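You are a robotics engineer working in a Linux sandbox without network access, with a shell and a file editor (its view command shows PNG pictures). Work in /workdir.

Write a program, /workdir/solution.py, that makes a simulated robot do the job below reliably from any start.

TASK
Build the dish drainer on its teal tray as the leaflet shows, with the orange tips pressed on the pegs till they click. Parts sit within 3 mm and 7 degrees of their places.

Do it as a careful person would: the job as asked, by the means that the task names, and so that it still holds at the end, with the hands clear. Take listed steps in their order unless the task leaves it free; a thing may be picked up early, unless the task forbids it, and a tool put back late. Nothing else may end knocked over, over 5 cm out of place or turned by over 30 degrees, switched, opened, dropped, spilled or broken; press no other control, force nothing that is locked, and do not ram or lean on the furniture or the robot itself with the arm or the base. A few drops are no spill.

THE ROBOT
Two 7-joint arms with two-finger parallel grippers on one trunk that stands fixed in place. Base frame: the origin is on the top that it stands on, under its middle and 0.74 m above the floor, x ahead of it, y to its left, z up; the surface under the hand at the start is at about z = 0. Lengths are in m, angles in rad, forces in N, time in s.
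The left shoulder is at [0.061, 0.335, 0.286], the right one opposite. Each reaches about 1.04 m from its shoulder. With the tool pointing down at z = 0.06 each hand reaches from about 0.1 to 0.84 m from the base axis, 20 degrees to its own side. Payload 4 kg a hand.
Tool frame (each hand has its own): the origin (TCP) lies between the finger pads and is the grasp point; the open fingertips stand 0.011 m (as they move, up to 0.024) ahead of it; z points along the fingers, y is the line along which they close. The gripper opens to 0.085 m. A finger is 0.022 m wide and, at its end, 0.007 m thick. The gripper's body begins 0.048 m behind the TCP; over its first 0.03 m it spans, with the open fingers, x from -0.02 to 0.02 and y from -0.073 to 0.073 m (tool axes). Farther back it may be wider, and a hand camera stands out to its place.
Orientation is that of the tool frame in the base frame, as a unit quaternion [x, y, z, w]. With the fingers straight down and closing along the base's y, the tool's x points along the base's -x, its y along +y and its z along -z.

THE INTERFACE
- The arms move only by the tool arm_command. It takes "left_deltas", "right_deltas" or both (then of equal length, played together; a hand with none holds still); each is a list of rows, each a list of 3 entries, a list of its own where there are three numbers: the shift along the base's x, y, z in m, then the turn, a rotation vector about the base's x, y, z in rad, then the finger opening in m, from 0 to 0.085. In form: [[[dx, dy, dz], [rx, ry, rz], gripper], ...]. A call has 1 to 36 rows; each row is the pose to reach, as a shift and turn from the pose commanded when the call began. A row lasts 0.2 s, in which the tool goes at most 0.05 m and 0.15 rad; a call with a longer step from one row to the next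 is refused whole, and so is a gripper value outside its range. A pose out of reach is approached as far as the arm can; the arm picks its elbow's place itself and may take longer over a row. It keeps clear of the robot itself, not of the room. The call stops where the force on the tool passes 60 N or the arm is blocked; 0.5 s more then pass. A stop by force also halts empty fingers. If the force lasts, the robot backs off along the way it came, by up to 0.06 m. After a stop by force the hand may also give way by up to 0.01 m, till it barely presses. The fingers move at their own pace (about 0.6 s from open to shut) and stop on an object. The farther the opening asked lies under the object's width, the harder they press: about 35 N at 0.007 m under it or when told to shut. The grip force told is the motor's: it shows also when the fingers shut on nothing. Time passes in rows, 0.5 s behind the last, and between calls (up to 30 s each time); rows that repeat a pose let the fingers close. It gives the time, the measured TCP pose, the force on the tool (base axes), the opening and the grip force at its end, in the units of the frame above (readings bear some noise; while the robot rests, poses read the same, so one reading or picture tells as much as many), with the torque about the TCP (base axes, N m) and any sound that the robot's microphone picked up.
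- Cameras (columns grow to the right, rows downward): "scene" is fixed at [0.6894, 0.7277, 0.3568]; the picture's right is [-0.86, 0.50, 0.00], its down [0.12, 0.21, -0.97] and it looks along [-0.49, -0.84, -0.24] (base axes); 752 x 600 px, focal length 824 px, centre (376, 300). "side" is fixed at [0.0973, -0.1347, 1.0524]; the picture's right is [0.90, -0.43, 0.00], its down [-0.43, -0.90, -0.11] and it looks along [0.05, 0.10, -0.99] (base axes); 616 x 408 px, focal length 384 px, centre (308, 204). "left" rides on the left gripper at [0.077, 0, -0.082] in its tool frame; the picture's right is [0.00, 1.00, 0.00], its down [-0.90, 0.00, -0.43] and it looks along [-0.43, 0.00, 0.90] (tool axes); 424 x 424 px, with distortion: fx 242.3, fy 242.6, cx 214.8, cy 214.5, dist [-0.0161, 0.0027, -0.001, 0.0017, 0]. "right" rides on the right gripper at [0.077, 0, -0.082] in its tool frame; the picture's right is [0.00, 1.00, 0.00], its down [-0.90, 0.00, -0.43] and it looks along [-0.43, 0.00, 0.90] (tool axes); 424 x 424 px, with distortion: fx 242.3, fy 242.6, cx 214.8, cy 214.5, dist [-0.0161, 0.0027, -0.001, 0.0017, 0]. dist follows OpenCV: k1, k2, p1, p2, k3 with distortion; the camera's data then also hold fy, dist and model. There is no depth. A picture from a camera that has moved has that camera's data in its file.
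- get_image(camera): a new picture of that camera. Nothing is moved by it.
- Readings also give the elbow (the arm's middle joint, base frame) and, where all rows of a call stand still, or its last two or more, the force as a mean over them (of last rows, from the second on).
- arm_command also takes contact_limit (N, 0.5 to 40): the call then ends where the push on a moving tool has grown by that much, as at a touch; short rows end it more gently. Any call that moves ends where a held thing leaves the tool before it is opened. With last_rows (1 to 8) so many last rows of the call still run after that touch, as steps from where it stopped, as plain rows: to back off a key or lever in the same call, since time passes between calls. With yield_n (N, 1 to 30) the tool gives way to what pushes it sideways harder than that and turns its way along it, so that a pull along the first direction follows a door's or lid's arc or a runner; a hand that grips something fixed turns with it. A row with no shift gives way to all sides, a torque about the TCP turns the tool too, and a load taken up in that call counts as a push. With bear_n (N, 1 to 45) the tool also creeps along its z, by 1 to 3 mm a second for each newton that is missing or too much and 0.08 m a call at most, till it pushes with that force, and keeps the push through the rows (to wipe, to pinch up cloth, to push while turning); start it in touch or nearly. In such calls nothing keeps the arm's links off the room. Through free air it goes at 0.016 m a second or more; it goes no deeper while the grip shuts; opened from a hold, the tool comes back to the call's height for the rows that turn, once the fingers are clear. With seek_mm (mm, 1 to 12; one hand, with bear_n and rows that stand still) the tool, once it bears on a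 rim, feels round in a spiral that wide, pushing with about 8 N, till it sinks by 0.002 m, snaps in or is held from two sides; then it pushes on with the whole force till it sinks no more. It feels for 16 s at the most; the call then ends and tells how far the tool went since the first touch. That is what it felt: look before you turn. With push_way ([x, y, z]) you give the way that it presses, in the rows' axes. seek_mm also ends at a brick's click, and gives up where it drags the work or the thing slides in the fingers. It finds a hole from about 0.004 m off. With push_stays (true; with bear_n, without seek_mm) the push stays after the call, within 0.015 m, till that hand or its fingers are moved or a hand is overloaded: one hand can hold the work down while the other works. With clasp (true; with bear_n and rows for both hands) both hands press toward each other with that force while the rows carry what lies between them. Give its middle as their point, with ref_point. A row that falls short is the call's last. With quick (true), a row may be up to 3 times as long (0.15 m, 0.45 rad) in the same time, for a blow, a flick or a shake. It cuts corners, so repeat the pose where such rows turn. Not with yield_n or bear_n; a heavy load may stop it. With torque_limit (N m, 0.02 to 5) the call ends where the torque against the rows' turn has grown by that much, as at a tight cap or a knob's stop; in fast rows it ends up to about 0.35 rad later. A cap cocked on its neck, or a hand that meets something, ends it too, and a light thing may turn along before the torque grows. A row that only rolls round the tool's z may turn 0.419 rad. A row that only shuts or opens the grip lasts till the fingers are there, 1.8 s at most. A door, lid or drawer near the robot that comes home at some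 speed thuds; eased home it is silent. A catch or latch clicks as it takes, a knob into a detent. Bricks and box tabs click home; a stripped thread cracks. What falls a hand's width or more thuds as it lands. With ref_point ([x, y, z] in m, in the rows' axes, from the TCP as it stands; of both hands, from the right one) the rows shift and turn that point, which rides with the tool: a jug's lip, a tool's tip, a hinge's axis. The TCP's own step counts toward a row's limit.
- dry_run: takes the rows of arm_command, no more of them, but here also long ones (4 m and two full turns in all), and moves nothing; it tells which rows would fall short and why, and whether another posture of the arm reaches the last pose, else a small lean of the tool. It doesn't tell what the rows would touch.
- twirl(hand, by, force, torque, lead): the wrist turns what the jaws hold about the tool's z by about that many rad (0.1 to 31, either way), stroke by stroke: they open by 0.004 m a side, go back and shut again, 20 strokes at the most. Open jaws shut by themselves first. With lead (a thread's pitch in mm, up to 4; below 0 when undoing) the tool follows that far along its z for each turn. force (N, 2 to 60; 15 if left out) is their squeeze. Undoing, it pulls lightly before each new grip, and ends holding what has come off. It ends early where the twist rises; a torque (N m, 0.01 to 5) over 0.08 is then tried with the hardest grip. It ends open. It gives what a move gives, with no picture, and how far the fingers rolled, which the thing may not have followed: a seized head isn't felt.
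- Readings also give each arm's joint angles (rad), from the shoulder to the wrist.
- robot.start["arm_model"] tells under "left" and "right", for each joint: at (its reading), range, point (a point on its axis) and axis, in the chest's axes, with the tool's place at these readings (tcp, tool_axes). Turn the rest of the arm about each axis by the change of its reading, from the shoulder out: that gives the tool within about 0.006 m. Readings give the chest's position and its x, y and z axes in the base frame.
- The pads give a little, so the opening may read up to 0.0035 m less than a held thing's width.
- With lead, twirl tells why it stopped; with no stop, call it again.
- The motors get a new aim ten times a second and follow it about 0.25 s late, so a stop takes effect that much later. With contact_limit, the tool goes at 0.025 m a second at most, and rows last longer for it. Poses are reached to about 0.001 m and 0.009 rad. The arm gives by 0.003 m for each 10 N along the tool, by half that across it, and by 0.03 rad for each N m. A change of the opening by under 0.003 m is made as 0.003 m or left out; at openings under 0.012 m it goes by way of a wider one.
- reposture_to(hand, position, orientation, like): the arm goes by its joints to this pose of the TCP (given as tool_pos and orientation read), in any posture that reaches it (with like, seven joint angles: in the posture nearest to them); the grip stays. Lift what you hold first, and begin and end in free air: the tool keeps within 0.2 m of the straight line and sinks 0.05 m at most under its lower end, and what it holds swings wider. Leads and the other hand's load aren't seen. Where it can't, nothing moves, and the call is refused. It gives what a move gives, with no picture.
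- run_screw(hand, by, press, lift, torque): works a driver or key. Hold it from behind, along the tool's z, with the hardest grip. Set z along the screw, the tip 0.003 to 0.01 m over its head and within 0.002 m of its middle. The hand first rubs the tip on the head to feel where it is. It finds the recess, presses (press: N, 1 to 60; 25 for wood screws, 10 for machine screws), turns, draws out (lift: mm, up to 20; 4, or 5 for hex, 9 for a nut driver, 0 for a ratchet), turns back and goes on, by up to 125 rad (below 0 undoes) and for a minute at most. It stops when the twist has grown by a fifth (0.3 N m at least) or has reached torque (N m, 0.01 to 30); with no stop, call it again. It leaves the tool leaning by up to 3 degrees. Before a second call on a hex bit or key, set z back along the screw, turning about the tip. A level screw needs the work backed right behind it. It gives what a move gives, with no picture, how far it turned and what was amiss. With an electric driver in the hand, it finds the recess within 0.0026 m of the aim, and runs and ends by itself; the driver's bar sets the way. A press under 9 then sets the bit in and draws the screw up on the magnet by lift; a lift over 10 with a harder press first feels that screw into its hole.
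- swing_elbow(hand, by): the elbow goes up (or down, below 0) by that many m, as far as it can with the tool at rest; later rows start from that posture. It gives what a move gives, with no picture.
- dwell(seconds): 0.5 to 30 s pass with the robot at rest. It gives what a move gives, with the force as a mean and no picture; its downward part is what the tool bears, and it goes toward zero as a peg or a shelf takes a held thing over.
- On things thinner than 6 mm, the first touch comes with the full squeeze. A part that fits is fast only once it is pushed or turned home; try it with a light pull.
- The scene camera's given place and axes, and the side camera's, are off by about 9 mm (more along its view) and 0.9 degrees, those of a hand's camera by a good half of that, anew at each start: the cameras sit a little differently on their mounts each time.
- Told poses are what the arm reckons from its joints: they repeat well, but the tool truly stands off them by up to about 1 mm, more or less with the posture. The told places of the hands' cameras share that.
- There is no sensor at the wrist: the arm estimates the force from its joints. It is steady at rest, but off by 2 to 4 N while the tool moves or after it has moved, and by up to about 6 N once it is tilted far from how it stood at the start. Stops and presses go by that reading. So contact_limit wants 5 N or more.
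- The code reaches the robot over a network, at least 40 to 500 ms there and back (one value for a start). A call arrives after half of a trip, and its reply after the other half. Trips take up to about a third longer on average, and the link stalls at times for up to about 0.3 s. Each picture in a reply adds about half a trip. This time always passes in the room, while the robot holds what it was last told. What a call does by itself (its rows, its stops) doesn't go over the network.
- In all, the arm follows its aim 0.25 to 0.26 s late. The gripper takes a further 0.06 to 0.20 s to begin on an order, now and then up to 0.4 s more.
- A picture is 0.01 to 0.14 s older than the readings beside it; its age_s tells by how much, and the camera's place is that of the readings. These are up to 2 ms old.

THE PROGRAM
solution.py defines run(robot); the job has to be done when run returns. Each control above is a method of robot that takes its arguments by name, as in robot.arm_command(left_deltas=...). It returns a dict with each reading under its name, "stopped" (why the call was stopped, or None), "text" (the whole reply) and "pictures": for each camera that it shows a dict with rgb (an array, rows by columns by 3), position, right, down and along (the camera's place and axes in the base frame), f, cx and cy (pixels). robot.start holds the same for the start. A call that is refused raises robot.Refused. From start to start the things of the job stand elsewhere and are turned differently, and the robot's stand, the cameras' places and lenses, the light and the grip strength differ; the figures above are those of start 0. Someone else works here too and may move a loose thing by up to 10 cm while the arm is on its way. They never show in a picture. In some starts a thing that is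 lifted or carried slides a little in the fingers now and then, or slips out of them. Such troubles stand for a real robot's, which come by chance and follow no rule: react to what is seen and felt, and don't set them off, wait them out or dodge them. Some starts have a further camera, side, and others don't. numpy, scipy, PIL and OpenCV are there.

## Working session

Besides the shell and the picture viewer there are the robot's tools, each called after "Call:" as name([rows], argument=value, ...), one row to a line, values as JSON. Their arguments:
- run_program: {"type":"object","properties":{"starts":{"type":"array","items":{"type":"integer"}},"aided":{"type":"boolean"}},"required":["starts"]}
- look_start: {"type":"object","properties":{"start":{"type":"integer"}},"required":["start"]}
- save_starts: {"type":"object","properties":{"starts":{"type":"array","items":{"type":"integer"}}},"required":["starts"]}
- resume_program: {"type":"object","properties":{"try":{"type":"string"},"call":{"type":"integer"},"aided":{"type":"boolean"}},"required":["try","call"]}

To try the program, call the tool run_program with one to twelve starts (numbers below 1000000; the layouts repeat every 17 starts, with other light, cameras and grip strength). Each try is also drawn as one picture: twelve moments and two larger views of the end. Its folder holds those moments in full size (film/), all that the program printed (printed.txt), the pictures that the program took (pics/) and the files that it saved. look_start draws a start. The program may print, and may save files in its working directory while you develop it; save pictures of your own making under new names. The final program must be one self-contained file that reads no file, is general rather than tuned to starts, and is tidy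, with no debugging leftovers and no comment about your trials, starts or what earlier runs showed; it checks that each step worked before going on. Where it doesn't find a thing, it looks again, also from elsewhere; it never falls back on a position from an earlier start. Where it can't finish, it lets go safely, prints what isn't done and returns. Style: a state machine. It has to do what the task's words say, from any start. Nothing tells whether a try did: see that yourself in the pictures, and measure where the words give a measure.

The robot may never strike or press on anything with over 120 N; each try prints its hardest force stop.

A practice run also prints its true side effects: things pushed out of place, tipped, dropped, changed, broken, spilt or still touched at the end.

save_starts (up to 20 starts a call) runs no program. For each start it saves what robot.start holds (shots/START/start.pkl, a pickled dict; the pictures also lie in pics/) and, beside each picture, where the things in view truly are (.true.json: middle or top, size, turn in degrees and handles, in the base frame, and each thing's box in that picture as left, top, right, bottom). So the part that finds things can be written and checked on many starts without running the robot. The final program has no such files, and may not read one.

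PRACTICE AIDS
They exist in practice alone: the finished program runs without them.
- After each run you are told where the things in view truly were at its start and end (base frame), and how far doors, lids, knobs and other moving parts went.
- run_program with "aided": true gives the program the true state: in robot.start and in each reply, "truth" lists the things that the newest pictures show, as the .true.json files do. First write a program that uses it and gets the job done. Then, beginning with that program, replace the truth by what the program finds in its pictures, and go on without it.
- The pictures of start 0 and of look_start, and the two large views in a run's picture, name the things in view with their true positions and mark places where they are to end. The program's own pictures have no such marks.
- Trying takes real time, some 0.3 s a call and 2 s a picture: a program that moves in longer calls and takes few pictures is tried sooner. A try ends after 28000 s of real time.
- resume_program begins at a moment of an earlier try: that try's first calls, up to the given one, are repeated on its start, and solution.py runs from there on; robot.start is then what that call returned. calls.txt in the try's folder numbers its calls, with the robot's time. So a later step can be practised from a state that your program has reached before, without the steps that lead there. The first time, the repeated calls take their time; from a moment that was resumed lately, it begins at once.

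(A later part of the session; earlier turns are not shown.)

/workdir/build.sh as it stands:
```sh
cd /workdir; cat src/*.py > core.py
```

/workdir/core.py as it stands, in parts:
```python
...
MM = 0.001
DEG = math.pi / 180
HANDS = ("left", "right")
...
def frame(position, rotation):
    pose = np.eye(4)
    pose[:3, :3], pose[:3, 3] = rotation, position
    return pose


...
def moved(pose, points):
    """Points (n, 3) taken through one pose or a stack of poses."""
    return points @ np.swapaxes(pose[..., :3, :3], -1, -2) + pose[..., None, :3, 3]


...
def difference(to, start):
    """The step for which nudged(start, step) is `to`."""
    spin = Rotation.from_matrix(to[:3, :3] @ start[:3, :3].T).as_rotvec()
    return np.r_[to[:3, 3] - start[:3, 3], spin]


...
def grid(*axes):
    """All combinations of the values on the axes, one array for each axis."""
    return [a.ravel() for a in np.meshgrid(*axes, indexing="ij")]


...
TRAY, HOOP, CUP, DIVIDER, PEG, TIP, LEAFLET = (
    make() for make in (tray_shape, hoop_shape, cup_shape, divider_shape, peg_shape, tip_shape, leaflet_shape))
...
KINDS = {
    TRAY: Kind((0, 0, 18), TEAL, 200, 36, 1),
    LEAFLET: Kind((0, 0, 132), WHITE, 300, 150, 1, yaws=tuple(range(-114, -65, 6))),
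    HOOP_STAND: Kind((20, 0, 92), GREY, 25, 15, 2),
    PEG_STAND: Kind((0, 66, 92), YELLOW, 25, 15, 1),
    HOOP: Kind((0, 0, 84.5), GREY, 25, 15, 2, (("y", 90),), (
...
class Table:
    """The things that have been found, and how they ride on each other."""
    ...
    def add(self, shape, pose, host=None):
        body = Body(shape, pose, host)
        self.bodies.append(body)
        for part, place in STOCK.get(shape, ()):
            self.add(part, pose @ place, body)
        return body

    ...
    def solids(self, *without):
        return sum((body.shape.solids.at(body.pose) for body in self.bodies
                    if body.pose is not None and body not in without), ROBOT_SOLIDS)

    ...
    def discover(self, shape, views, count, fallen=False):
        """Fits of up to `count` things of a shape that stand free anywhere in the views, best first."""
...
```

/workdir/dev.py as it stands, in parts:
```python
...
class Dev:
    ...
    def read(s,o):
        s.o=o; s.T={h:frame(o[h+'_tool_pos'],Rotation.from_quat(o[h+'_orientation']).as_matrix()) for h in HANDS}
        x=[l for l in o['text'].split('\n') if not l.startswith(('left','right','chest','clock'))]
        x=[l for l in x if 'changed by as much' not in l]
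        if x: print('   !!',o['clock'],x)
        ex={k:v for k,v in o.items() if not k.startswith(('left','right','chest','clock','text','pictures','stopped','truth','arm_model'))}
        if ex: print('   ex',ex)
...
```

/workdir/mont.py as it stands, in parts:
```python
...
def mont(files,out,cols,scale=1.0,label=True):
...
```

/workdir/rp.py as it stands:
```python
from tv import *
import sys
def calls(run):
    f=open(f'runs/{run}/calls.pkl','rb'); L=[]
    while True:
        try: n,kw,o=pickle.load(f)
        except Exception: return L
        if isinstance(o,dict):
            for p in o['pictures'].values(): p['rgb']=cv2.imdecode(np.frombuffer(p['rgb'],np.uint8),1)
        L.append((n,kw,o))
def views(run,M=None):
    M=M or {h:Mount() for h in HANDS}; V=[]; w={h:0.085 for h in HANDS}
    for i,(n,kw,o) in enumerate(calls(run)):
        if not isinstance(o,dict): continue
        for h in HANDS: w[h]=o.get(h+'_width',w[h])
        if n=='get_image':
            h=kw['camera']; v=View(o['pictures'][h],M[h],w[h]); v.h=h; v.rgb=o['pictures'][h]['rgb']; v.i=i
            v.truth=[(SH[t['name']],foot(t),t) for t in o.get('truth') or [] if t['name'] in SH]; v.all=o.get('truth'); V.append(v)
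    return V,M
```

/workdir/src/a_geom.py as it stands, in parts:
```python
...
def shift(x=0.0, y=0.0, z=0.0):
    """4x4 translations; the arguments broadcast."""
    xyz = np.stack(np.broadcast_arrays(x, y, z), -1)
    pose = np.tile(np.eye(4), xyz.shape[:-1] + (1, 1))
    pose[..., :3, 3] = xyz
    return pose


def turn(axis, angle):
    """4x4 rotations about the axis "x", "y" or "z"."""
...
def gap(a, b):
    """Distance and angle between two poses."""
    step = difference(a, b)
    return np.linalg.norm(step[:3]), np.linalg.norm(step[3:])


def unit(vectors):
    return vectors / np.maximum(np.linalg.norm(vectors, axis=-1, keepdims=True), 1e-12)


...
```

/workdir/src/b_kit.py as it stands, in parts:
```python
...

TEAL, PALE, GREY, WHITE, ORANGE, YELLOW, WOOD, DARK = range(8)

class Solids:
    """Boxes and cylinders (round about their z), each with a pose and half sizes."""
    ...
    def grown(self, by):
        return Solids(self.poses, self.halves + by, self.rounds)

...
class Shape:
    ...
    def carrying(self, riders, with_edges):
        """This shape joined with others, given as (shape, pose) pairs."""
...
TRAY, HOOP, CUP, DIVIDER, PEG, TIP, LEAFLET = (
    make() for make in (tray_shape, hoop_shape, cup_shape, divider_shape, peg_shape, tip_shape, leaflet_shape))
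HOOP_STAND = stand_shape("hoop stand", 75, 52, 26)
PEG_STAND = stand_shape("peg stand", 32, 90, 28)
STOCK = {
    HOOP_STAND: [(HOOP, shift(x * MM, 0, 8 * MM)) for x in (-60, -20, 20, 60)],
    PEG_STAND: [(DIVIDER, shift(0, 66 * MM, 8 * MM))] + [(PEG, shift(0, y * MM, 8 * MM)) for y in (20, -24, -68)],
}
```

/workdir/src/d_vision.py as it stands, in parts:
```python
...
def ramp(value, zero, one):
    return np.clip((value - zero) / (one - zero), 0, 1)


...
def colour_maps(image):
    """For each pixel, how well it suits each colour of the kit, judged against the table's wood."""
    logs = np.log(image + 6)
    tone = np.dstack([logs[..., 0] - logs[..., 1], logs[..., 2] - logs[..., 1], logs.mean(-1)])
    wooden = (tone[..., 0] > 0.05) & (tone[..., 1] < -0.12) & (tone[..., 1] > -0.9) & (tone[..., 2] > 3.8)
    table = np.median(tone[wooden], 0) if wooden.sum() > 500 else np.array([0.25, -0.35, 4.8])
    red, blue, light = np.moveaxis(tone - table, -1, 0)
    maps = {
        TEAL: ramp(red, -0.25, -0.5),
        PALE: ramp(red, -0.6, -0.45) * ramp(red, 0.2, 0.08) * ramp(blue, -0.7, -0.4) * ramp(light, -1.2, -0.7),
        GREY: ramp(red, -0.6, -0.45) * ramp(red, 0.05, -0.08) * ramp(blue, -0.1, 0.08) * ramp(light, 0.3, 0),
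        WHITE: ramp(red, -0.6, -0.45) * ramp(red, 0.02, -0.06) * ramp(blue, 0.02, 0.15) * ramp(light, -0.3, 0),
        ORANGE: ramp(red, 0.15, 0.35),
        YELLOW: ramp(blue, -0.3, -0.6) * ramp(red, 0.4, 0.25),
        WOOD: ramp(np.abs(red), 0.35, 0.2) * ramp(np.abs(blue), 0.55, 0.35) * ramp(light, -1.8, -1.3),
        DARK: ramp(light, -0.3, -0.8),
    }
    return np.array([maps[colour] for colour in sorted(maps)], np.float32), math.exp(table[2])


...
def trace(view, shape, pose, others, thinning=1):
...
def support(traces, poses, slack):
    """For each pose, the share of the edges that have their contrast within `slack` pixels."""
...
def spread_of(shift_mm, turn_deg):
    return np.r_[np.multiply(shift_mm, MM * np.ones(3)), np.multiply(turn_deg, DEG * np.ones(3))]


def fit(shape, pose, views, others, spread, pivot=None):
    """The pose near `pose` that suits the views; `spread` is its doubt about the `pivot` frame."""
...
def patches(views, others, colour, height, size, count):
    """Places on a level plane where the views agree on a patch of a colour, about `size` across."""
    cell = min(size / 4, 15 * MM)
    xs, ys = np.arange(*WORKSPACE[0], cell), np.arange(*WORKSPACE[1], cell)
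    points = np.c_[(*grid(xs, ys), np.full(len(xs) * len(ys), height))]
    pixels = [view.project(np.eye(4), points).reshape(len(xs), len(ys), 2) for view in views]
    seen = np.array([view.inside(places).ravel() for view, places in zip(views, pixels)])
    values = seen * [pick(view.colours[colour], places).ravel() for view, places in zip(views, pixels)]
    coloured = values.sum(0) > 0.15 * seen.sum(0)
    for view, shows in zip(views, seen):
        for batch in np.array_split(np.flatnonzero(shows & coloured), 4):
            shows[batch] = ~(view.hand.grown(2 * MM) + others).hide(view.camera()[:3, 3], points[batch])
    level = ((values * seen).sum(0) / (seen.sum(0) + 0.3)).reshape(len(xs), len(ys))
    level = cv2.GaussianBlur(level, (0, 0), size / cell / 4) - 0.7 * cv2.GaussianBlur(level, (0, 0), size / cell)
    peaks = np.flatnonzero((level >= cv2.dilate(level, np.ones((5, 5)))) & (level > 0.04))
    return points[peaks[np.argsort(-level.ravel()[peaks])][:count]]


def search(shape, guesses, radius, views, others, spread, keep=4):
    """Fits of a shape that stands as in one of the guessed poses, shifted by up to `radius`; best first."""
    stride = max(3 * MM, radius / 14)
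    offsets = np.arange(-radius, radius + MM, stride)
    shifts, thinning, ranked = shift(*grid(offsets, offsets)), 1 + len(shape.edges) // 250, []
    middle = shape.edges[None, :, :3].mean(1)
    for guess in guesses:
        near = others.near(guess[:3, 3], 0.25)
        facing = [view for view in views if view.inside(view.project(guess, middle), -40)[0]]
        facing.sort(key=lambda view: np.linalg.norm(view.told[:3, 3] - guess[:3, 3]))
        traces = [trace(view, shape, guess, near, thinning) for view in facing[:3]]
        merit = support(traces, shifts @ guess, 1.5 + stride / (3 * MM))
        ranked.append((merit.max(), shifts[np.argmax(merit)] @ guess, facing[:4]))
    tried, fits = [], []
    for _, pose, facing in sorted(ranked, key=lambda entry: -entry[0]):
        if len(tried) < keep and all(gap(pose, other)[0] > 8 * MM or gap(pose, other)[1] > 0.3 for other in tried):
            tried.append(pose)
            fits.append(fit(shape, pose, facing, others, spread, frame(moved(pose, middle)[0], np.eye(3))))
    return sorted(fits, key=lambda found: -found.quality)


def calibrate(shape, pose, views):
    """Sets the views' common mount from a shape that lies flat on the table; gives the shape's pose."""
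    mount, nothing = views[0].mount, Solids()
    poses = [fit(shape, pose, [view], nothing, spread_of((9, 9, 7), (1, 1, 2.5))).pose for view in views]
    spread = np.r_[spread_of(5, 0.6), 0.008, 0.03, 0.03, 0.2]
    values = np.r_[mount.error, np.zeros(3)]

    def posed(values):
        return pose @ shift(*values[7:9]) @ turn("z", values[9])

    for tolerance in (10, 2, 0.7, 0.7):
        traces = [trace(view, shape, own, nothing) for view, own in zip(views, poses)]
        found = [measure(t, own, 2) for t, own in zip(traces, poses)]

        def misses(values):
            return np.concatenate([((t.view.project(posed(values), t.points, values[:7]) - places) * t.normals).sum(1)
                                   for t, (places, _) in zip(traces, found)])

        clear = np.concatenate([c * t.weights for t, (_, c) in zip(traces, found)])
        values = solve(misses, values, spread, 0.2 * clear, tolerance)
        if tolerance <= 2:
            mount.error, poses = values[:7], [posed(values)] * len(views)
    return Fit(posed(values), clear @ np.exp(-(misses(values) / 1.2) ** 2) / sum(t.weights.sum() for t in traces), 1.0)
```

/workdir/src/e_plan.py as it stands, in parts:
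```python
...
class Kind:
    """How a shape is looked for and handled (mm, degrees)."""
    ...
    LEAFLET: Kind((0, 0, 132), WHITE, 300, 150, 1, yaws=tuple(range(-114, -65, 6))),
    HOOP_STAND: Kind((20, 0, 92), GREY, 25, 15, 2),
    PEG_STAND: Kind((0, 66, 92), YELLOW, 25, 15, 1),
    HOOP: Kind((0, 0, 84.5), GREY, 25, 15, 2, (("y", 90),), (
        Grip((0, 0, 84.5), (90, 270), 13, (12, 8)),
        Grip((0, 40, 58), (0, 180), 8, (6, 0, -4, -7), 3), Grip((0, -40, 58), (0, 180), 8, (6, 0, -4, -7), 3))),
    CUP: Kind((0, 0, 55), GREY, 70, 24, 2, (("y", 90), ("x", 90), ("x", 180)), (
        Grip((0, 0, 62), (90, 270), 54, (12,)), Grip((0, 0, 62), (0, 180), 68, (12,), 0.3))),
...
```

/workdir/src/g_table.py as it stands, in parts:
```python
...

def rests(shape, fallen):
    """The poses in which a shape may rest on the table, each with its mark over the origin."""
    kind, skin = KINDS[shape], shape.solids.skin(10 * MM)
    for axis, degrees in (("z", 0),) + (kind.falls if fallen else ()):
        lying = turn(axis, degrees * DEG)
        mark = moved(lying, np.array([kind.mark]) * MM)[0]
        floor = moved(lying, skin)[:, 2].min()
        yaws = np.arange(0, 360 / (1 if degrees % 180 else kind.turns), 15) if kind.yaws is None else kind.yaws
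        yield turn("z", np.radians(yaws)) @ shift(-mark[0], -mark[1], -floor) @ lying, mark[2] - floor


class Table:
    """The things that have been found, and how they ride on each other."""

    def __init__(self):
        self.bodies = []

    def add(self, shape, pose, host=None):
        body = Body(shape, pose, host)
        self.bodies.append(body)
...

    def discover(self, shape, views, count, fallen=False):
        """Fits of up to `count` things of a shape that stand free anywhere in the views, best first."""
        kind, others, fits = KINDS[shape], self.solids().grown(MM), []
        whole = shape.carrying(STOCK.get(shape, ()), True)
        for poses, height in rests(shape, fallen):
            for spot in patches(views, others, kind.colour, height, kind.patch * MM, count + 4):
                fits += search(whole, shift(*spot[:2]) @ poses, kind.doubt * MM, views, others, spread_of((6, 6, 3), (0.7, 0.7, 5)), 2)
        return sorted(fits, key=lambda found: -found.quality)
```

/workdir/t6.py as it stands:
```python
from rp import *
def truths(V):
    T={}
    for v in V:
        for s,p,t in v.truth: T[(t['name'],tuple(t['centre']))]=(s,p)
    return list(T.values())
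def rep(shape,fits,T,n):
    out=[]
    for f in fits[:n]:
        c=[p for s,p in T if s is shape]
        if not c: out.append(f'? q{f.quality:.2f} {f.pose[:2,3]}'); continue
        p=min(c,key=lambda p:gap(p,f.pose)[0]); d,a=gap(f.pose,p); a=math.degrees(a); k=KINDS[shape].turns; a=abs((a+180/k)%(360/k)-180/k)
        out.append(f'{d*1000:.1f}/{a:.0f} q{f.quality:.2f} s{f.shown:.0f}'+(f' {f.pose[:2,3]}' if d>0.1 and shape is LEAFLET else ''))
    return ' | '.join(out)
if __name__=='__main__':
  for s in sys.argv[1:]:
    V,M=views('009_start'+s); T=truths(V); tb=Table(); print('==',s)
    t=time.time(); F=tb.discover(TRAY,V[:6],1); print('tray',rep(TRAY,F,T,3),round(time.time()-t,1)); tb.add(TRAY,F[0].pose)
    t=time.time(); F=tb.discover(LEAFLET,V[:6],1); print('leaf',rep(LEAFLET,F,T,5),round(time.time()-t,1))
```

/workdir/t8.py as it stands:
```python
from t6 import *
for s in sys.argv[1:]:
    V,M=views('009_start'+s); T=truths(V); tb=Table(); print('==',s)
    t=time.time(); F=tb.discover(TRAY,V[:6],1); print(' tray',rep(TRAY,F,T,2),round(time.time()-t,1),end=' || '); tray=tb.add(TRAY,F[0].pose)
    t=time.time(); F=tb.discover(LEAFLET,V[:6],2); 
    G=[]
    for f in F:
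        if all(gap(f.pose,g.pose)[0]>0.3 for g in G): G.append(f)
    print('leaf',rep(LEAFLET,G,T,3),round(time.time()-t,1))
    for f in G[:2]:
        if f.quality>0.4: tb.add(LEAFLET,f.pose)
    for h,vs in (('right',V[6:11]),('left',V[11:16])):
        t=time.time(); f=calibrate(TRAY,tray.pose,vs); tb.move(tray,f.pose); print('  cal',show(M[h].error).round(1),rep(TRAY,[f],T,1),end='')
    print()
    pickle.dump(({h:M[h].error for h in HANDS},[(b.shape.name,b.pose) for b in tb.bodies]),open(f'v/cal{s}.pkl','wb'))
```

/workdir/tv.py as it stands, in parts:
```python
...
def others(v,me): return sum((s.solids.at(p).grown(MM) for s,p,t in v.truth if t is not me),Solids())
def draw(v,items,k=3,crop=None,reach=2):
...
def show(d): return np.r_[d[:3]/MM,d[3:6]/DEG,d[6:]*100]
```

```bash
cd /workdir && python - <<'E'
p='/workdir/src/a_geom.py'; s=open(p).read()
s=s.replace('''def unit(vectors):''','''def levelled(pose):
    """The nearest pose that stands upright on the table."""
    return shift(*pose[:2, 3]) @ turn("z", math.atan2(pose[1, 0], pose[0, 0]))


def unit(vectors):''')
open(p,'w').write(s)
p='/workdir/src/d_vision.py'; s=open(p).read()
s=s.replace("mount, nothing = views[0].mount, Solids()","mount, nothing, pose = views[0].mount, Solids(), levelled(pose)")
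open(p,'w').write(s)
E
sh build.sh
cat >> t8.py <<'E'
    for shape,n in ((HOOP_STAND,1),(PEG_STAND,1),(CUP,1),(TIP,3)):
        t=time.time(); F=tb.discover(shape,V,n+4); G=[]
        for f in F:
            if all(gap(f.pose,g.pose)[0]>0.02 for g in G): G.append(f)
        print('  ',shape.name[:3],rep(shape,G,T,n+2),round(time.time()-t,1))
        for f in G[:n]: tb.add(shape,f.pose)
E
sed -i 's/^    t=time.time(); F=tb.discover(TRAY,V\[:6\],1); print(.*tray=tb.add/    F=tb.discover(TRAY,V[:6],1); tray=tb.add/; s/^    print(.leaf.*//' t8.py
(python t8.py 1 2 4 5 7 8 > v/o1.txt &  python t8.py 9 11 12 13 14 15 > v/o2.txt; wait); cat v/o1.txt v/o2.txt
```

```text
== 1
  cal [ 1.8  1.8 -2.6  0.   0.1 -0.1 -0.3] 1.2/0 q0.79 s1  cal [ 2.6 -5.1 -4.3  0.3  0.1  0.  -0.6] 0.8/0 q0.72 s1
   hoo 1.1/0 q0.59 s653 | 31.8/11 q0.34 s419 | 29.6/89 q0.33 s819 12.7
   peg ? q0.53 [ 0.25 -0.34] | ? q0.35 [ 0.45 -0.61] | ? q0.30 [-0.03 -0.04] 6.8
   cup 2.4/0 q0.73 s292 | 361.7/87 q0.39 s169 | 558.5/6 q0.33 s138 3.9
   tip 1.9/7 q0.63 s66 | 1.1/4 q0.57 s187 | 1.4/5 q0.51 s51 | 634.0/3 q0.27 s66 | 677.5/3 q0.27 s27 1.2
== 2
  cal [-0.5 -1.4 -7.3  0.4  0.3 -0.  -1.1] 1.2/1 q0.74 s1  cal [ 1.1  6.9  1.6  0.   0.1 -0.  -0.4] 0.3/0 q0.74 s1
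   hoo 40.4/0 q0.45 s639 | 81.4/1 q0.20 s811 | 345.2/50 q0.17 s550 12.9
   peg 28.0/30 q0.23 s306 | 377.5/175 q0.22 s410 | 53.6/71 q0.22 s449 7.3
   cup 1.7/0 q0.65 s282 | 458.1/42 q0.29 s125 | 833.7/2 q0.24 s66 4.4
   tip 5.2/2 q0.67 s81 | 1.9/5 q0.54 s34 | 2.6/6 q0.47 s129 | 353.2/5 q0.25 s78 | 268.0/5 q0.21 s69 1.4
== 4
  cal [-1.4 -0.2  4.7  0.1 -0.   0.2 -0.3] 1.2/0 q0.76 s1  cal [ 3.8  4.2  1.6 -0.3  0.2 -0.3 -0.1] 0.9/1 q0.73 s1
   hoo 40.4/1 q0.41 s639 | 37.1/67 q0.25 s594 | 462.1/12 q0.23 s116 11.0
   peg 1.6/1 q0.38 s551 | 279.3/76 q0.23 s295 | 104.3/115 q0.23 s560 7.6
   cup 4.7/1 q0.56 s316 | 333.9/21 q0.49 s119 | 748.9/63 q0.32 s109 3.4
   tip 3.3/6 q0.48 s102 | 3.3/6 q0.44 s158 | 2.7/2 q0.42 s93 | 337.5/6 q0.28 s68 | 301.6/2 q0.24 s51 1.4
== 5
  cal [-1.2  4.6 -8.5  0.6 -0.3  0.  -0.7] 1.7/0 q0.77 s1  cal [-2.6  2.6 -5.2  0.4  0.1 -0.1 -0.6] 0.6/0 q0.77 s1
   hoo 3.5/0 q0.58 s860 | 21.3/50 q0.24 s912 | 836.1/24 q0.24 s355 12.7
   peg 2.4/1 q0.53 s382 | 33.9/25 q0.31 s392 | 126.1/119 q0.30 s454 7.8
   cup 3.6/1 q0.65 s194 | 491.8/18 q0.40 s88 | 490.4/83 q0.39 s96 3.6
   tip 2.3/5 q0.62 s183 | 1.7/2 q0.61 s185 | 2.0/5 q0.45 s146 | 529.8/5 q0.26 s81 | 498.8/5 q0.22 s27 1.5
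== 7
  cal [ 3.   2.5 -6.8  0.3  0.5  0.1 -0.6] 1.1/0 q0.81 s1  cal [ 0.4 -2.5 10.1  0.1 -0.3 -0.2 -0.2] 0.7/0 q0.73 s1
   hoo 1.6/0 q0.57 s676 | 38.7/0 q0.48 s805 | 38.8/83 q0.25 s797 13.1
   peg 3.0/1 q0.51 s269 | 85.5/123 q0.26 s326 | 45.7/125 q0.23 s400 7.1
   cup 3.4/1 q0.78 s270 | 918.9/37 q0.37 s33 | 554.4/36 q0.35 s57 3.1
   tip 5.0/6 q0.67 s39 | 2.0/5 q0.63 s59 | 1.4/4 q0.62 s193 | 449.0/6 q0.29 s39 | 383.1/6 q0.24 s58 1.2
== 8
  cal [-0.2 -1.3  6.2  0.   0.   0.1 -0. ] 0.7/0 q0.76 s1  cal [-0.8  4.  -3.9  0.6  0.8  0.4 -0.1] 0.8/0 q0.79 s1
   hoo 477.2/25 q0.23 s489 | 894.3/32 q0.22 s178 | 73.4/48 q0.22 s662 10.1
   peg 3.5/1 q0.49 s572 | 414.4/83 q0.29 s315 | 427.2/145 q0.28 s289 8.0
   cup 0.9/1 q0.80 s302 | 465.0/75 q0.37 s209 | 467.9/15 q0.34 s196 3.6
   tip 3.0/3 q0.67 s82 | 1.8/7 q0.48 s197 | 349.5/3 q0.29 s43 | 287.9/3 q0.26 s71 | 331.4/3 q0.22 s83 1.5
== 9
  cal [-0.2  3.2  6.4  0.4  0.2 -0.3  0. ] 1.3/0 q0.79 s1  cal [-2.4 -1.5 -1.   0.1  0.2  0.4 -0.1] 0.7/0 q0.78 s1
   hoo 1.4/0 q0.66 s600 | 39.3/0 q0.55 s474 | 41.0/0 q0.44 s723 14.0
   peg 2.8/1 q0.51 s484 | 349.9/27 q0.26 s334 | 394.1/153 q0.26 s108 7.1
   cup 1.2/1 q0.67 s128 | 352.0/5 q0.45 s42 | 1048.4/12 q0.40 s50 3.1
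   tip 2.5/3 q0.66 s126 | 0.9/4 q0.61 s41 | 1.7/7 q0.49 s63 | 373.3/4 q0.26 s59 | 311.5/4 q0.25 s48 1.3
== 11
  cal [ 2.5 -1.6 -4.8 -0.1  0.2  0.4 -0.8] 1.3/1 q0.77 s1  cal [-2.2 -0.3 -4.3  0.5 -0.5 -0.4 -0.3] 1.1/0 q0.78 s1
   hoo 1.7/0 q0.59 s782 | 40.9/0 q0.53 s838 | 23.9/90 q0.27 s604 13.0
   peg 1.2/1 q0.54 s567 | 347.6/168 q0.23 s441 | 381.7/172 q0.22 s284 7.8
   cup 1.2/1 q0.77 s212 | 598.6/89 q0.24 s116 | 669.0/31 q0.22 s58 3.4
   tip 2.3/2 q0.68 s78 | 1.3/7 q0.65 s86 | 1.7/2 q0.63 s166 | 363.8/7 q0.27 s84 | 411.5/2 q0.26 s44 1.3
== 12
  cal [ 1.6  1.3 -6.1 -0.1  0.3  0.2 -0.4] 0.6/0 q0.74 s1  cal [-0.3 -0.2  6.3  0.6 -0.1 -0.1 -0.1] 0.7/0 q0.78 s1
   hoo 2.4/0 q0.48 s836 | 39.1/1 q0.38 s522 | 25.4/90 q0.27 s484 13.4
   peg 2.5/1 q0.39 s411 | 257.3/167 q0.27 s193 | 23.6/15 q0.21 s421 8.1
   cup 2.5/1 q0.71 s190 | 394.5/88 q0.43 s144 | 906.0/87 q0.27 s76 3.7
   tip 2.2/3 q0.62 s117 | 1.5/5 q0.60 s196 | 5.7/2 q0.51 s62 | 408.5/2 q0.25 s27 | 447.5/2 q0.24 s29 1.2
== 13
  cal [ 0.5  0.4 -8.8  0.1 -0.2  0.  -0.8] 0.9/0 q0.74 s1  cal [-1.  -1.2  1.4  0.3  0.1 -0.3 -0.4] 0.8/1 q0.74 s1
   hoo 1.6/0 q0.53 s1038 | 41.9/0 q0.49 s803 | 443.2/89 q0.33 s174 14.1
   peg 2.0/1 q0.50 s545 | 369.3/150 q0.28 s54 | 440.0/88 q0.23 s366 8.4
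   cup 1.4/1 q0.75 s369 | 660.8/70 q0.44 s35 | 579.3/70 q0.29 s180 4.1
   tip 1.9/5 q0.56 s121 | 0.9/7 q0.56 s47 | 1.0/1 q0.40 s100 | 169.0/7 q0.29 s49 | 257.2/7 q0.24 s83 1.4
== 14
  cal [ 1.6  4.5 -3.  -0.  -0.  -0.2 -0.2] 1.3/0 q0.79 s1  cal [ 0.7  3.5  3.1  0.7  0.1 -0.  -0.2] 1.9/0 q0.75 s1
   hoo 1.8/1 q0.55 s953 | 43.6/0 q0.52 s1005 | 38.4/1 q0.30 s1085 13.7
   peg 0.8/0 q0.47 s597 | 202.2/123 q0.24 s199 | 222.5/137 q0.22 s241 8.0
   cup 0.5/0 q0.78 s83 | 617.4/2 q0.26 s219 | 1028.4/2 q0.25 s182 3.9
   tip 1.8/2 q0.63 s55 | 2.2/6 q0.58 s70 | 1.4/6 q0.53 s102 | 255.2/2 q0.30 s44 | 282.6/2 q0.28 s41 1.3
== 15
  cal [ 4.3  1.6  1.7  0.5 -0.4 -0.5 -0.2] 0.3/0 q0.71 s1  cal [-1.5 -0.4  3.8  0.8  0.3 -0.2  0.1] 1.6/1 q0.78 s1
   hoo 40.5/0 q0.42 s760 | 39.0/0 q0.38 s696 | 276.1/18 q0.32 s86 11.9
   peg 5.8/1 q0.44 s640 | 314.9/87 q0.20 s461 | 335.3/99 q0.18 s316 8.2
   cup 1.6/1 q0.62 s179 | 135.7/84 q0.38 s87 | 523.9/6 q0.27 s71 3.8
   tip 0.7/3 q0.57 s86 | 1.5/6 q0.55 s126 | 1.4/4 q0.50 s58 | 370.0/3 q0.24 s75 | 283.5/3 q0.22 s66 1.3
```

```bash
cd /workdir && python - <<'E'
p='/workdir/src/d_vision.py'; s=open(p).read()
old=s[s.index("def search("):s.index("def calibrate(")]
new='''def best_views(views, shape, pose, others, count):
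    shown = np.array([trace(view, shape, pose, others, 4).weights.sum() for view in views])
    return [views[i] for i in np.argsort(-shown)[:count] if shown[i] > 0]


def search(shape, guesses, radius, views, others, spread, count):
    """Up to `count` different fits, best first, of a shape that lies within `radius` of a guessed pose.

    The guesses come as one stack of poses for each place.
    """
    stride = max(3 * MM, radius / 9)
    offsets = np.arange(-radius, radius + MM, stride)
    shifts, thinning, ranked = shift(*grid(offsets, offsets)), 1 + len(shape.edges) // 200, []
    for stack in guesses:
        near = others.near(stack[0, :3, 3], 0.3)
        clear = best_views(views, shape, stack[0], near, 4)
        for guess in stack:
            traces = [trace(view, shape, guess, near, thinning) for view in clear[:3]]
            merit = support(traces, shifts @ guess, 1.3 + stride / (4 * MM))
            ranked.append((merit.max(), shifts[np.argmax(merit)] @ guess, clear))
    tried, fits, middle = [], [], shape.edges[None, :, :3].mean(1)
    for _, pose, clear in sorted(ranked, key=lambda entry: -entry[0]):
        if len(tried) < count and all(gap(pose, other)[0] > 15 * MM or gap(pose, other)[1] > 0.3 for other in tried):
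            tried.append(pose)
            fits.append(fit(shape, pose, clear, others, spread, frame(moved(pose, middle)[0], np.eye(3))))
    return sorted(fits, key=lambda found: -found.quality)


'''
s=s.replace(old,new)
s=s.replace("coloured = values.sum(0) > 0.15 * seen.sum(0)","coloured = values.max(0) > 0.5")
s=s.replace("- 0.7 * cv2.GaussianBlur(level, (0, 0), size / cell)","- cv2.GaussianBlur(level, (0, 0), size / cell)")
s=s.replace("        ORANGE: ramp(red, 0.15, 0.35),","        NEUTRAL: ramp(red, -0.6, -0.45) * ramp(red, 0.02, -0.06) * ramp(blue, 0.05, 0.2),\n        ORANGE: ramp(red, 0.15, 0.35),")
open(p,'w').write(s)
p='/workdir/src/b_kit.py'; s=open(p).read()
s=s.replace("WHITE, ORANGE, YELLOW, WOOD, DARK = range(8)","WHITE, NEUTRAL, ORANGE, YELLOW, WOOD, DARK = range(9)")
open(p,'w').write(s)
E
sh build.sh; cat > t7.py <<'E'
from t6 import *
NAME={s.name:s for s in KINDS}
def load(s):
    V,M=views('009_start'+s); T=truths(V); tb=Table(); E,B=pickle.load(open(f'v/cal{s}.pkl','rb'))
    for h in HANDS: M[h].error=E[h]
    for n,p in B: tb.add(NAME[n],p)
    return V,T,tb
if __name__=='__main__':
  for s in sys.argv[1:]:
    V,T,tb=load(s); out=[]; t=time.time()
    for shape,mark,col,size in [(HOOP_STAND,(0,0,80),c,z) for c in (NEUTRAL,WHITE,GREY) for z in (120,)]+[(CUP,(0,0,z),c,70) for c in (NEUTRAL,GREY) for z in (55,70)]+[(TIP,(0,0,9),ORANGE,19)]:
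        P=patches(V,tb.solids(),col,mark[2]*MM,size*MM,30)
        for s2,p in T:
            if s2 is shape:
                m=moved(p,np.array([mark])*MM)[0]; d=np.linalg.norm(P-m,axis=1); out.append(f'{shape.name[:1]} #{d.argmin()} {d.min()*1000:.0f}')
    print(s,' | '.join(out),round(time.time()-t,1))
E
(python t7.py 1 2 4 5 7 8 > v/o1.txt &  python t7.py 9 11 12 13 14 15 > v/o2.txt; wait); cat v/o1.txt v/o2.txt
```

```text
1 h #5 17 | h #7 93 | h #8 8 | c #0 4 | c #0 4 | c #0 24 | c #0 4 | t #0 3 | t #2 1 | t #1 4 0.9
2 h #6 175 | h #11 159 | h #17 16 | c #0 11 | c #0 11 | c #0 4 | c #0 4 | t #2 3 | t #1 3 | t #0 3 1.0
4 h #14 29 | h #15 55 | h #14 12 | c #0 16 | c #0 6 | c #0 16 | c #0 16 | t #2 4 | t #1 2 | t #0 1 1.0
5 h #6 18 | h #14 40 | h #3 14 | c #1 23 | c #0 9 | c #3 14 | c #0 8 | t #0 5 | t #1 2 | t #2 3 1.1
7 h #9 31 | h #16 51 | h #8 16 | c #0 10 | c #0 10 | c #0 24 | c #0 14 | t #2 2 | t #0 4 | t #1 3 1.0
8 h #4 81 | h #4 95 | h #14 31 | c #0 17 | c #0 9 | c #0 16 | c #0 6 | t #2 2 | t #0 1 | t #1 2 0.9
9 h #4 19 | h #10 37 | h #9 19 | c #11 16 | c #3 16 | c #1 14 | c #0 1 | t #1 1 | t #2 3 | t #0 2 1.0
11 h #15 33 | h #22 66 | h #14 31 | c #0 11 | c #0 11 | c #3 24 | c #0 10 | t #2 2 | t #0 2 | t #1 1 1.0
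12 h #11 11 | h #14 39 | h #9 22 | c #0 7 | c #1 21 | c #3 9 | c #1 15 | t #2 3 | t #0 3 | t #1 1 0.9
13 h #11 31 | h #12 64 | h #2 37 | c #0 7 | c #0 7 | c #0 15 | c #0 7 | t #3 1 | t #0 3 | t #1 3 1.0
14 h #7 20 | h #10 46 | h #10 13 | c #1 11 | c #1 11 | c #1 4 | c #1 11 | t #0 2 | t #1 3 | t #2 3 1.0
15 h #2 116 | h #1 112 | h #13 58 | c #2 15 | c #1 9 | c #3 21 | c #1 6 | t #1 2 | t #0 1 | t #2 3 0.8
```

```bash
cd /workdir && sed -i 's/level = ((values \* seen).sum(0) \/ (seen.sum(0) + 0.3)).reshape(len(xs), len(ys))/level = ((values * seen).sum(0) \/ (seen.sum(0) + 0.3)).reshape(len(xs), len(ys)) ** POW/' src/d_vision.py && sh build.sh && cat > t7b.py <<'E'
from t7 import *
import core
for s in sys.argv[1:]:
    V,T,tb=load(s); out=[]; t=time.time()
    for core.POW in (1,2,3):
      for shape,mark,col,size in [(HOOP,(0,0,86),c,z) for c in (NEUTRAL,GREY) for z in (20,)]+[(CUP,(0,0,70),GREY,70),(TIP,(0,0,9),ORANGE,19),(DIVIDER,(0,0,85),YELLOW,25)]:
        P=patches(V,tb.solids(),col,(mark[2]+8*(shape in (HOOP,DIVIDER)))*MM,size*MM,60); r=[]
        for s2,p in T:
            if s2 is shape:
                m=moved(p,np.array([mark])*MM)[0]; d=np.linalg.norm(P-m,axis=1); k=np.flatnonzero(d<0.03); r.append(int(k[0]) if len(k) else 99)
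        out.append(f'{shape.name[:1]}{min(r) if shape is HOOP else max(r)}')
      out.append('|')
    print(s,' '.join(out),round(time.time()-t,1))
E
(python t7b.py 1 2 4 5 7 8 > v/o1.txt &  python t7b.py 9 11 12 13 14 15 > v/o2.txt; wait); cat v/o1.txt v/o2.txt
```

```text
1 h7 h0 c0 t2 d0 | h0 h0 c0 t2 d0 | h0 h0 c0 t2 d0 | 7.2
2 h1 h2 c0 t2 d0 | h0 h0 c0 t2 d0 | h0 h0 c0 t2 d0 | 7.1
4 h1 h1 c0 t2 d0 | h0 h1 c0 t5 d0 | h0 h1 c0 t5 d0 | 6.9
5 h2 h3 c0 t2 d0 | h0 h0 c0 t2 d0 | h0 h0 c0 t2 d0 | 7.4
7 h2 h3 c0 t2 d0 | h0 h0 c0 t2 d0 | h0 h0 c0 t3 d0 | 6.2
8 h10 h0 c0 t2 d0 | h2 h0 c0 t2 d0 | h2 h0 c0 t3 d0 | 6.3
9 h39 h1 c0 t2 d0 | h1 h0 c0 t2 d0 | h1 h0 c0 t2 d0 | 7.5
11 h3 h0 c0 t2 d0 | h0 h0 c0 t2 d0 | h0 h0 c0 t2 d0 | 6.7
12 h0 h0 c1 t2 d0 | h1 h0 c0 t2 d0 | h2 h0 c0 t2 d0 | 6.6
13 h4 h1 c0 t3 d0 | h0 h0 c0 t7 d0 | h0 h0 c0 t7 d0 | 6.7
14 h1 h0 c1 t2 d0 | h0 h0 c1 t2 d0 | h0 h0 c1 t2 d0 | 6.8
15 h3 h0 c1 t2 d0 | h0 h0 c0 t7 d0 | h1 h0 c0 t9 d1 | 6.0
```

```bash
cd /workdir && python - <<'E'
import re
p='/workdir/src/d_vision.py'; s=open(p).read()
s=s.replace("** POW","** 2").replace("(level > 0.04)","(level > 0.015)")
s=re.sub(r"        NEUTRAL:.*\n","",s)
open(p,'w').write(s)
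p='/workdir/src/b_kit.py'; s=open(p).read()
s=s.replace("WHITE, NEUTRAL, ORANGE, YELLOW, WOOD, DARK = range(9)","WHITE, ORANGE, YELLOW, WOOD, DARK = range(8)")
open(p,'w').write(s)
p='/workdir/src/e_plan.py'; s=open(p).read()
s=s.replace("Kind((20, 0, 92), GREY, 25, 15, 2)","Kind((0, 0, 94), GREY, 20, 70, 2)").replace("CUP: Kind((0, 0, 55), GREY, 70, 24","CUP: Kind((0, 0, 70), GREY, 70, 24").replace("HOOP: Kind((0, 0, 84.5), GREY, 25, 15","HOOP: Kind((0, 0, 84.5), GREY, 20, 18")
open(p,'w').write(s)
p='/workdir/src/g_table.py'; s=open(p).read()
old=s[s.index("def rests("):s.index("class Table")]
new='''def rests(shape, fallen):
    """Stacks of the poses in which a shape may rest with its mark over the origin, and the mark's height."""
    kind, skin = KINDS[shape], shape.solids.skin(10 * MM)
    for axis, degrees in (("z", 0),) + (kind.falls if fallen else ()):
        lying = turn(axis, degrees * DEG)
        mark, points = moved(lying, np.array([kind.mark]) * MM)[0], moved(lying, skin)
        floor, reach = points[:, 2].min(), np.linalg.norm(points[:, :2] - mark[:2], axis=1).max()
        span = 2 * math.pi / (1 if degrees % 180 else kind.turns)
        yaws = np.linspace(0, span, math.ceil(span / min(0.018 / reach, 0.53)), endpoint=False)
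        yield turn("z", yaws if kind.yaws is None else np.radians(kind.yaws)) @ shift(*-mark[:2], -floor) @ lying, mark[2] - floor


'''
s=s.replace(old,new)
old=s[s.index("    def discover("):]
new='''    def discover(self, shape, views, count, fallen=False):
        """Fits, best first, for `count` things of a shape that rest on the table anywhere in the views."""
        kind, others = KINDS[shape], self.solids().grown(MM)
        guesses = [shift(*spot[:2]) @ poses for poses, height in rests(shape, fallen)
                   for spot in patches(views, others, kind.colour, height, kind.patch * MM, 4 * count)]
        return search(shape.carrying(STOCK.get(shape, ()), True), guesses, kind.doubt * MM, views, others,
                      spread_of((6, 6, 2), (0.7, 0.7, 5)), 2 + 2 * count)
'''
s=s.replace(old,new); open(p,'w').write(s)
E
sh build.sh; sed -i 's/F=tb.discover(shape,V,n+4)/F=tb.discover(shape,V,n)/; s/^    t=time.time(); F=tb.discover(LEAFLET,V\[:6\],2); /    t=time.time(); F=tb.discover(LEAFLET,V[:6],2); print("  ",rep(LEAFLET,F,T,3),round(time.time()-t,1))/' t8.py
(python t8.py 1 2 4 5 7 8 > v/o1.txt &  python t8.py 9 11 12 13 14 15 > v/o2.txt; wait); cat v/o1.txt v/o2.txt | grep -v cal
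```

```text
== 1
   10.7/1 q0.36 s123 | 10.9/1 q0.36 s123 | 23.1/7 q0.18 s122 1.2
   hoo 1.1/0 q0.64 s1052 | 40.5/0 q0.50 s1023 6.2
   peg ? q0.53 [ 0.25 -0.34] | ? q0.15 [-0.18 -0.23] 2.9
   cup 1.4/0 q0.72 s351 1.5
   tip 1.1/6 q0.62 s145 | 1.1/4 q0.57 s187 | 4.5/5 q0.54 s139 | 602.1/3 q0.23 s65 | 652.2/3 q0.23 s65 1.2
== 2
   11.9/1 q0.58 s107 | 11.6/1 q0.58 s107 | 50.2/9 q0.24 s83 1.0
   hoo 1.7/0 q0.63 s1045 | 41.9/0 q0.51 s960 5.9
   peg 1.9/1 q0.47 s794 | 43.0/55 q0.21 s786 | 80.6/81 q0.21 s614 3.3
   cup 1.3/1 q0.72 s367 1.6
   tip 4.9/1 q0.57 s157 | 1.1/5 q0.52 s117 | 2.4/7 q0.47 s169 | 592.6/5 q0.39 s10 | 351.6/5 q0.23 s89 1.1
== 4
   15.0/1 q0.37 s129 | 54.4/1 q0.29 s121 | 54.2/1 q0.28 s122 1.3
   hoo 2.6/1 q0.50 s1008 | 33.6/87 q0.23 s1044 5.6
   peg 1.4/2 q0.43 s711 | 367.0/21 q0.21 s433 3.0
   cup 2.4/1 q0.55 s358 1.9
   tip 3.7/2 q0.48 s157 | 3.0/6 q0.48 s195 | 2.6/6 q0.42 s134 | 355.5/2 q0.28 s45 | 337.2/6 q0.27 s81 1.2
== 5
   682.7/8 q0.62 s35 [ 0.58 -0.64] | 8.0/2 q0.55 s126 | 684.4/5 q0.52 s38 [ 0.56 -0.64] 1.0
   hoo 1.7/1 q0.62 s1175 | 36.7/1 q0.41 s1184 6.4
   peg 3.2/1 q0.58 s768 | 422.5/176 q0.27 s241 | 100.1/115 q0.27 s736 3.0
   cup 3.5/0 q0.79 s330 1.6
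   tip 2.2/5 q0.62 s191 | 1.7/0 q0.61 s186 | 0.7/5 q0.47 s185 | 530.0/5 q0.27 s96 | 499.1/5 q0.25 s38 1.2
== 7
   11.7/1 q0.39 s148 | 10.2/1 q0.36 s149 | 11.5/3 q0.30 s147 1.1
   hoo 1.4/0 q0.60 s1268 6.3
   peg 2.9/1 q0.56 s540 | 34.8/154 q0.22 s429 2.9
   cup 2.3/1 q0.73 s354 1.5
   tip 1.4/4 q0.62 s193 | 1.0/5 q0.60 s113 | 2.0/6 q0.60 s122 | 566.5/6 q0.38 s28 | 638.0/6 q0.29 s29 1.1
== 8
   690.7/4 q0.64 s50 [ 0.53 -0.59] | 690.7/4 q0.62 s50 [ 0.53 -0.59] | 691.4/3 q0.60 s50 [ 0.53 -0.59] 1.0
   hoo 2.0/0 q0.59 s991 | 40.2/1 q0.40 s1178 6.0
   peg 1.6/0 q0.55 s804 | 108.7/110 q0.26 s680 3.5
   cup 0.4/1 q0.79 s376 1.5
   tip 0.6/1 q0.60 s174 | 1.7/3 q0.58 s128 | 1.5/7 q0.52 s198 | 349.6/3 q0.27 s57 | 331.3/3 q0.22 s83 1.2
== 9
   10.7/1 q0.67 s116 | 10.9/1 q0.66 s116 | 11.8/2 q0.49 s123 1.1
   hoo 1.5/0 q0.74 s996 6.3
   peg 1.4/0 q0.57 s665 | 268.6/149 q0.15 s258 3.0
   cup 0.5/0 q0.76 s224 1.3
   tip 2.5/2 q0.64 s187 | 1.2/4 q0.64 s133 | 2.1/7 q0.51 s122 | 373.3/4 q0.26 s72 | 344.3/4 q0.25 s98 1.2
== 11
   11.3/1 q0.44 s103 | 23.5/10 q0.28 s106 | 42.5/6 q0.26 s80 1.0
   hoo 1.4/0 q0.60 s1271 | 38.5/0 q0.45 s1352 6.1
   peg 1.8/1 q0.51 s846 | 320.0/153 q0.20 s721 3.4
   cup 2.2/0 q0.77 s321 1.6
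   tip 1.6/7 q0.67 s187 | 2.3/2 q0.65 s132 | 1.6/7 q0.65 s193 | 363.6/7 q0.27 s101 | 406.0/2 q0.27 s44 1.2
== 12
   632.2/17 q0.16 s20 [0.   0.08] | 630.3/17 q0.14 s19 [0.   0.07] | 642.2/22 q0.14 s16 [-0.01  0.05] 0.9
   hoo 3.0/0 q0.47 s1204 6.0
   peg 1.7/0 q0.39 s524 | 257.3/168 q0.25 s217 | 103.8/111 q0.21 s828 3.0
   cup 1.9/0 q0.72 s328 1.6
   tip 2.4/3 q0.64 s140 | 1.5/4 q0.60 s195 | 2.3/2 q0.55 s172 | 447.8/2 q0.27 s46 | 408.4/2 q0.25 s44 1.2
== 13
   12.7/1 q0.55 s109 | 11.9/1 q0.55 s109 | 10.7/2 q0.43 s107 0.9
   hoo 1.1/0 q0.64 s1295 | 26.8/43 q0.25 s1120 6.3
   peg 2.1/1 q0.53 s762 3.5
   cup 1.2/1 q0.76 s454 1.8
   tip 2.1/7 q0.59 s100 | 1.9/5 q0.52 s168 | 1.1/1 q0.47 s116 | 509.0/7 q0.34 s44 | 168.7/7 q0.30 s61 1.1
== 14
   12.1/2 q0.30 s133 | 11.7/1 q0.29 s133 | 53.9/2 q0.21 s120 1.3
   hoo 2.2/0 q0.60 s1214 | 42.4/0 q0.48 s1194 | 37.4/0 q0.45 s1509 6.4
   peg 0.8/1 q0.51 s686 | 393.4/4 q0.27 s568 2.9
   cup 0.6/0 q0.73 s127 1.3
   tip 0.6/6 q0.63 s139 | 2.0/2 q0.63 s102 | 0.6/7 q0.52 s197 | 311.9/2 q0.33 s39 | 255.6/2 q0.30 s44 1.1
== 15
   ? q0.52 [0.62 0.06] | ? q0.52 [0.62 0.06] | ? q0.51 [0.62 0.06] 1.0
   hoo 4.1/1 q0.50 s1051 | 84.3/20 q0.24 s1205 5.9
   peg 1.1/0 q0.55 s824 | 139.0/153 q0.24 s723 3.7
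   cup 1.4/0 q0.67 s369 1.9
   tip 1.9/6 q0.55 s182 | 0.7/3 q0.54 s90 | 1.2/4 q0.50 s74 | 370.2/3 q0.24 s75 | 299.0/3 q0.20 s61 1.0
```

```bash
cd /workdir && python - <<'E'
import sys; sys.path.insert(0,'/workdir')
from t7 import *
ims=[]
for s in ('12','14'):
    V,T,tb=load(s); P=[p for sh,p in T if sh is LEAFLET][0]
    f=fit(LEAFLET,P,V[:6],Solids(),spread_of((8,8,4),(1,1,2))); print(show(difference(f.pose,P)),f.quality)
    ims+=[draw(v,[(LEAFLET,f.pose,Solids())],k=1,reach=4) for v in (V[1],V[2],V[4],V[5])]+[cv2.cvtColor((v.colours[WHITE]*255).astype(np.uint8),cv2.COLOR_GRAY2BGR) for v in (V[1],V[2],V[4],V[5])]
mont(ims,'v/m1.png',4,1)
E
```

```text
[ 0.27  3.07 11.41  1.31 -1.97  0.72] 0.4140256852272641
[ 1.29  0.29  7.21 -0.38 -0.85  0.12] 0.45495949699715094
```

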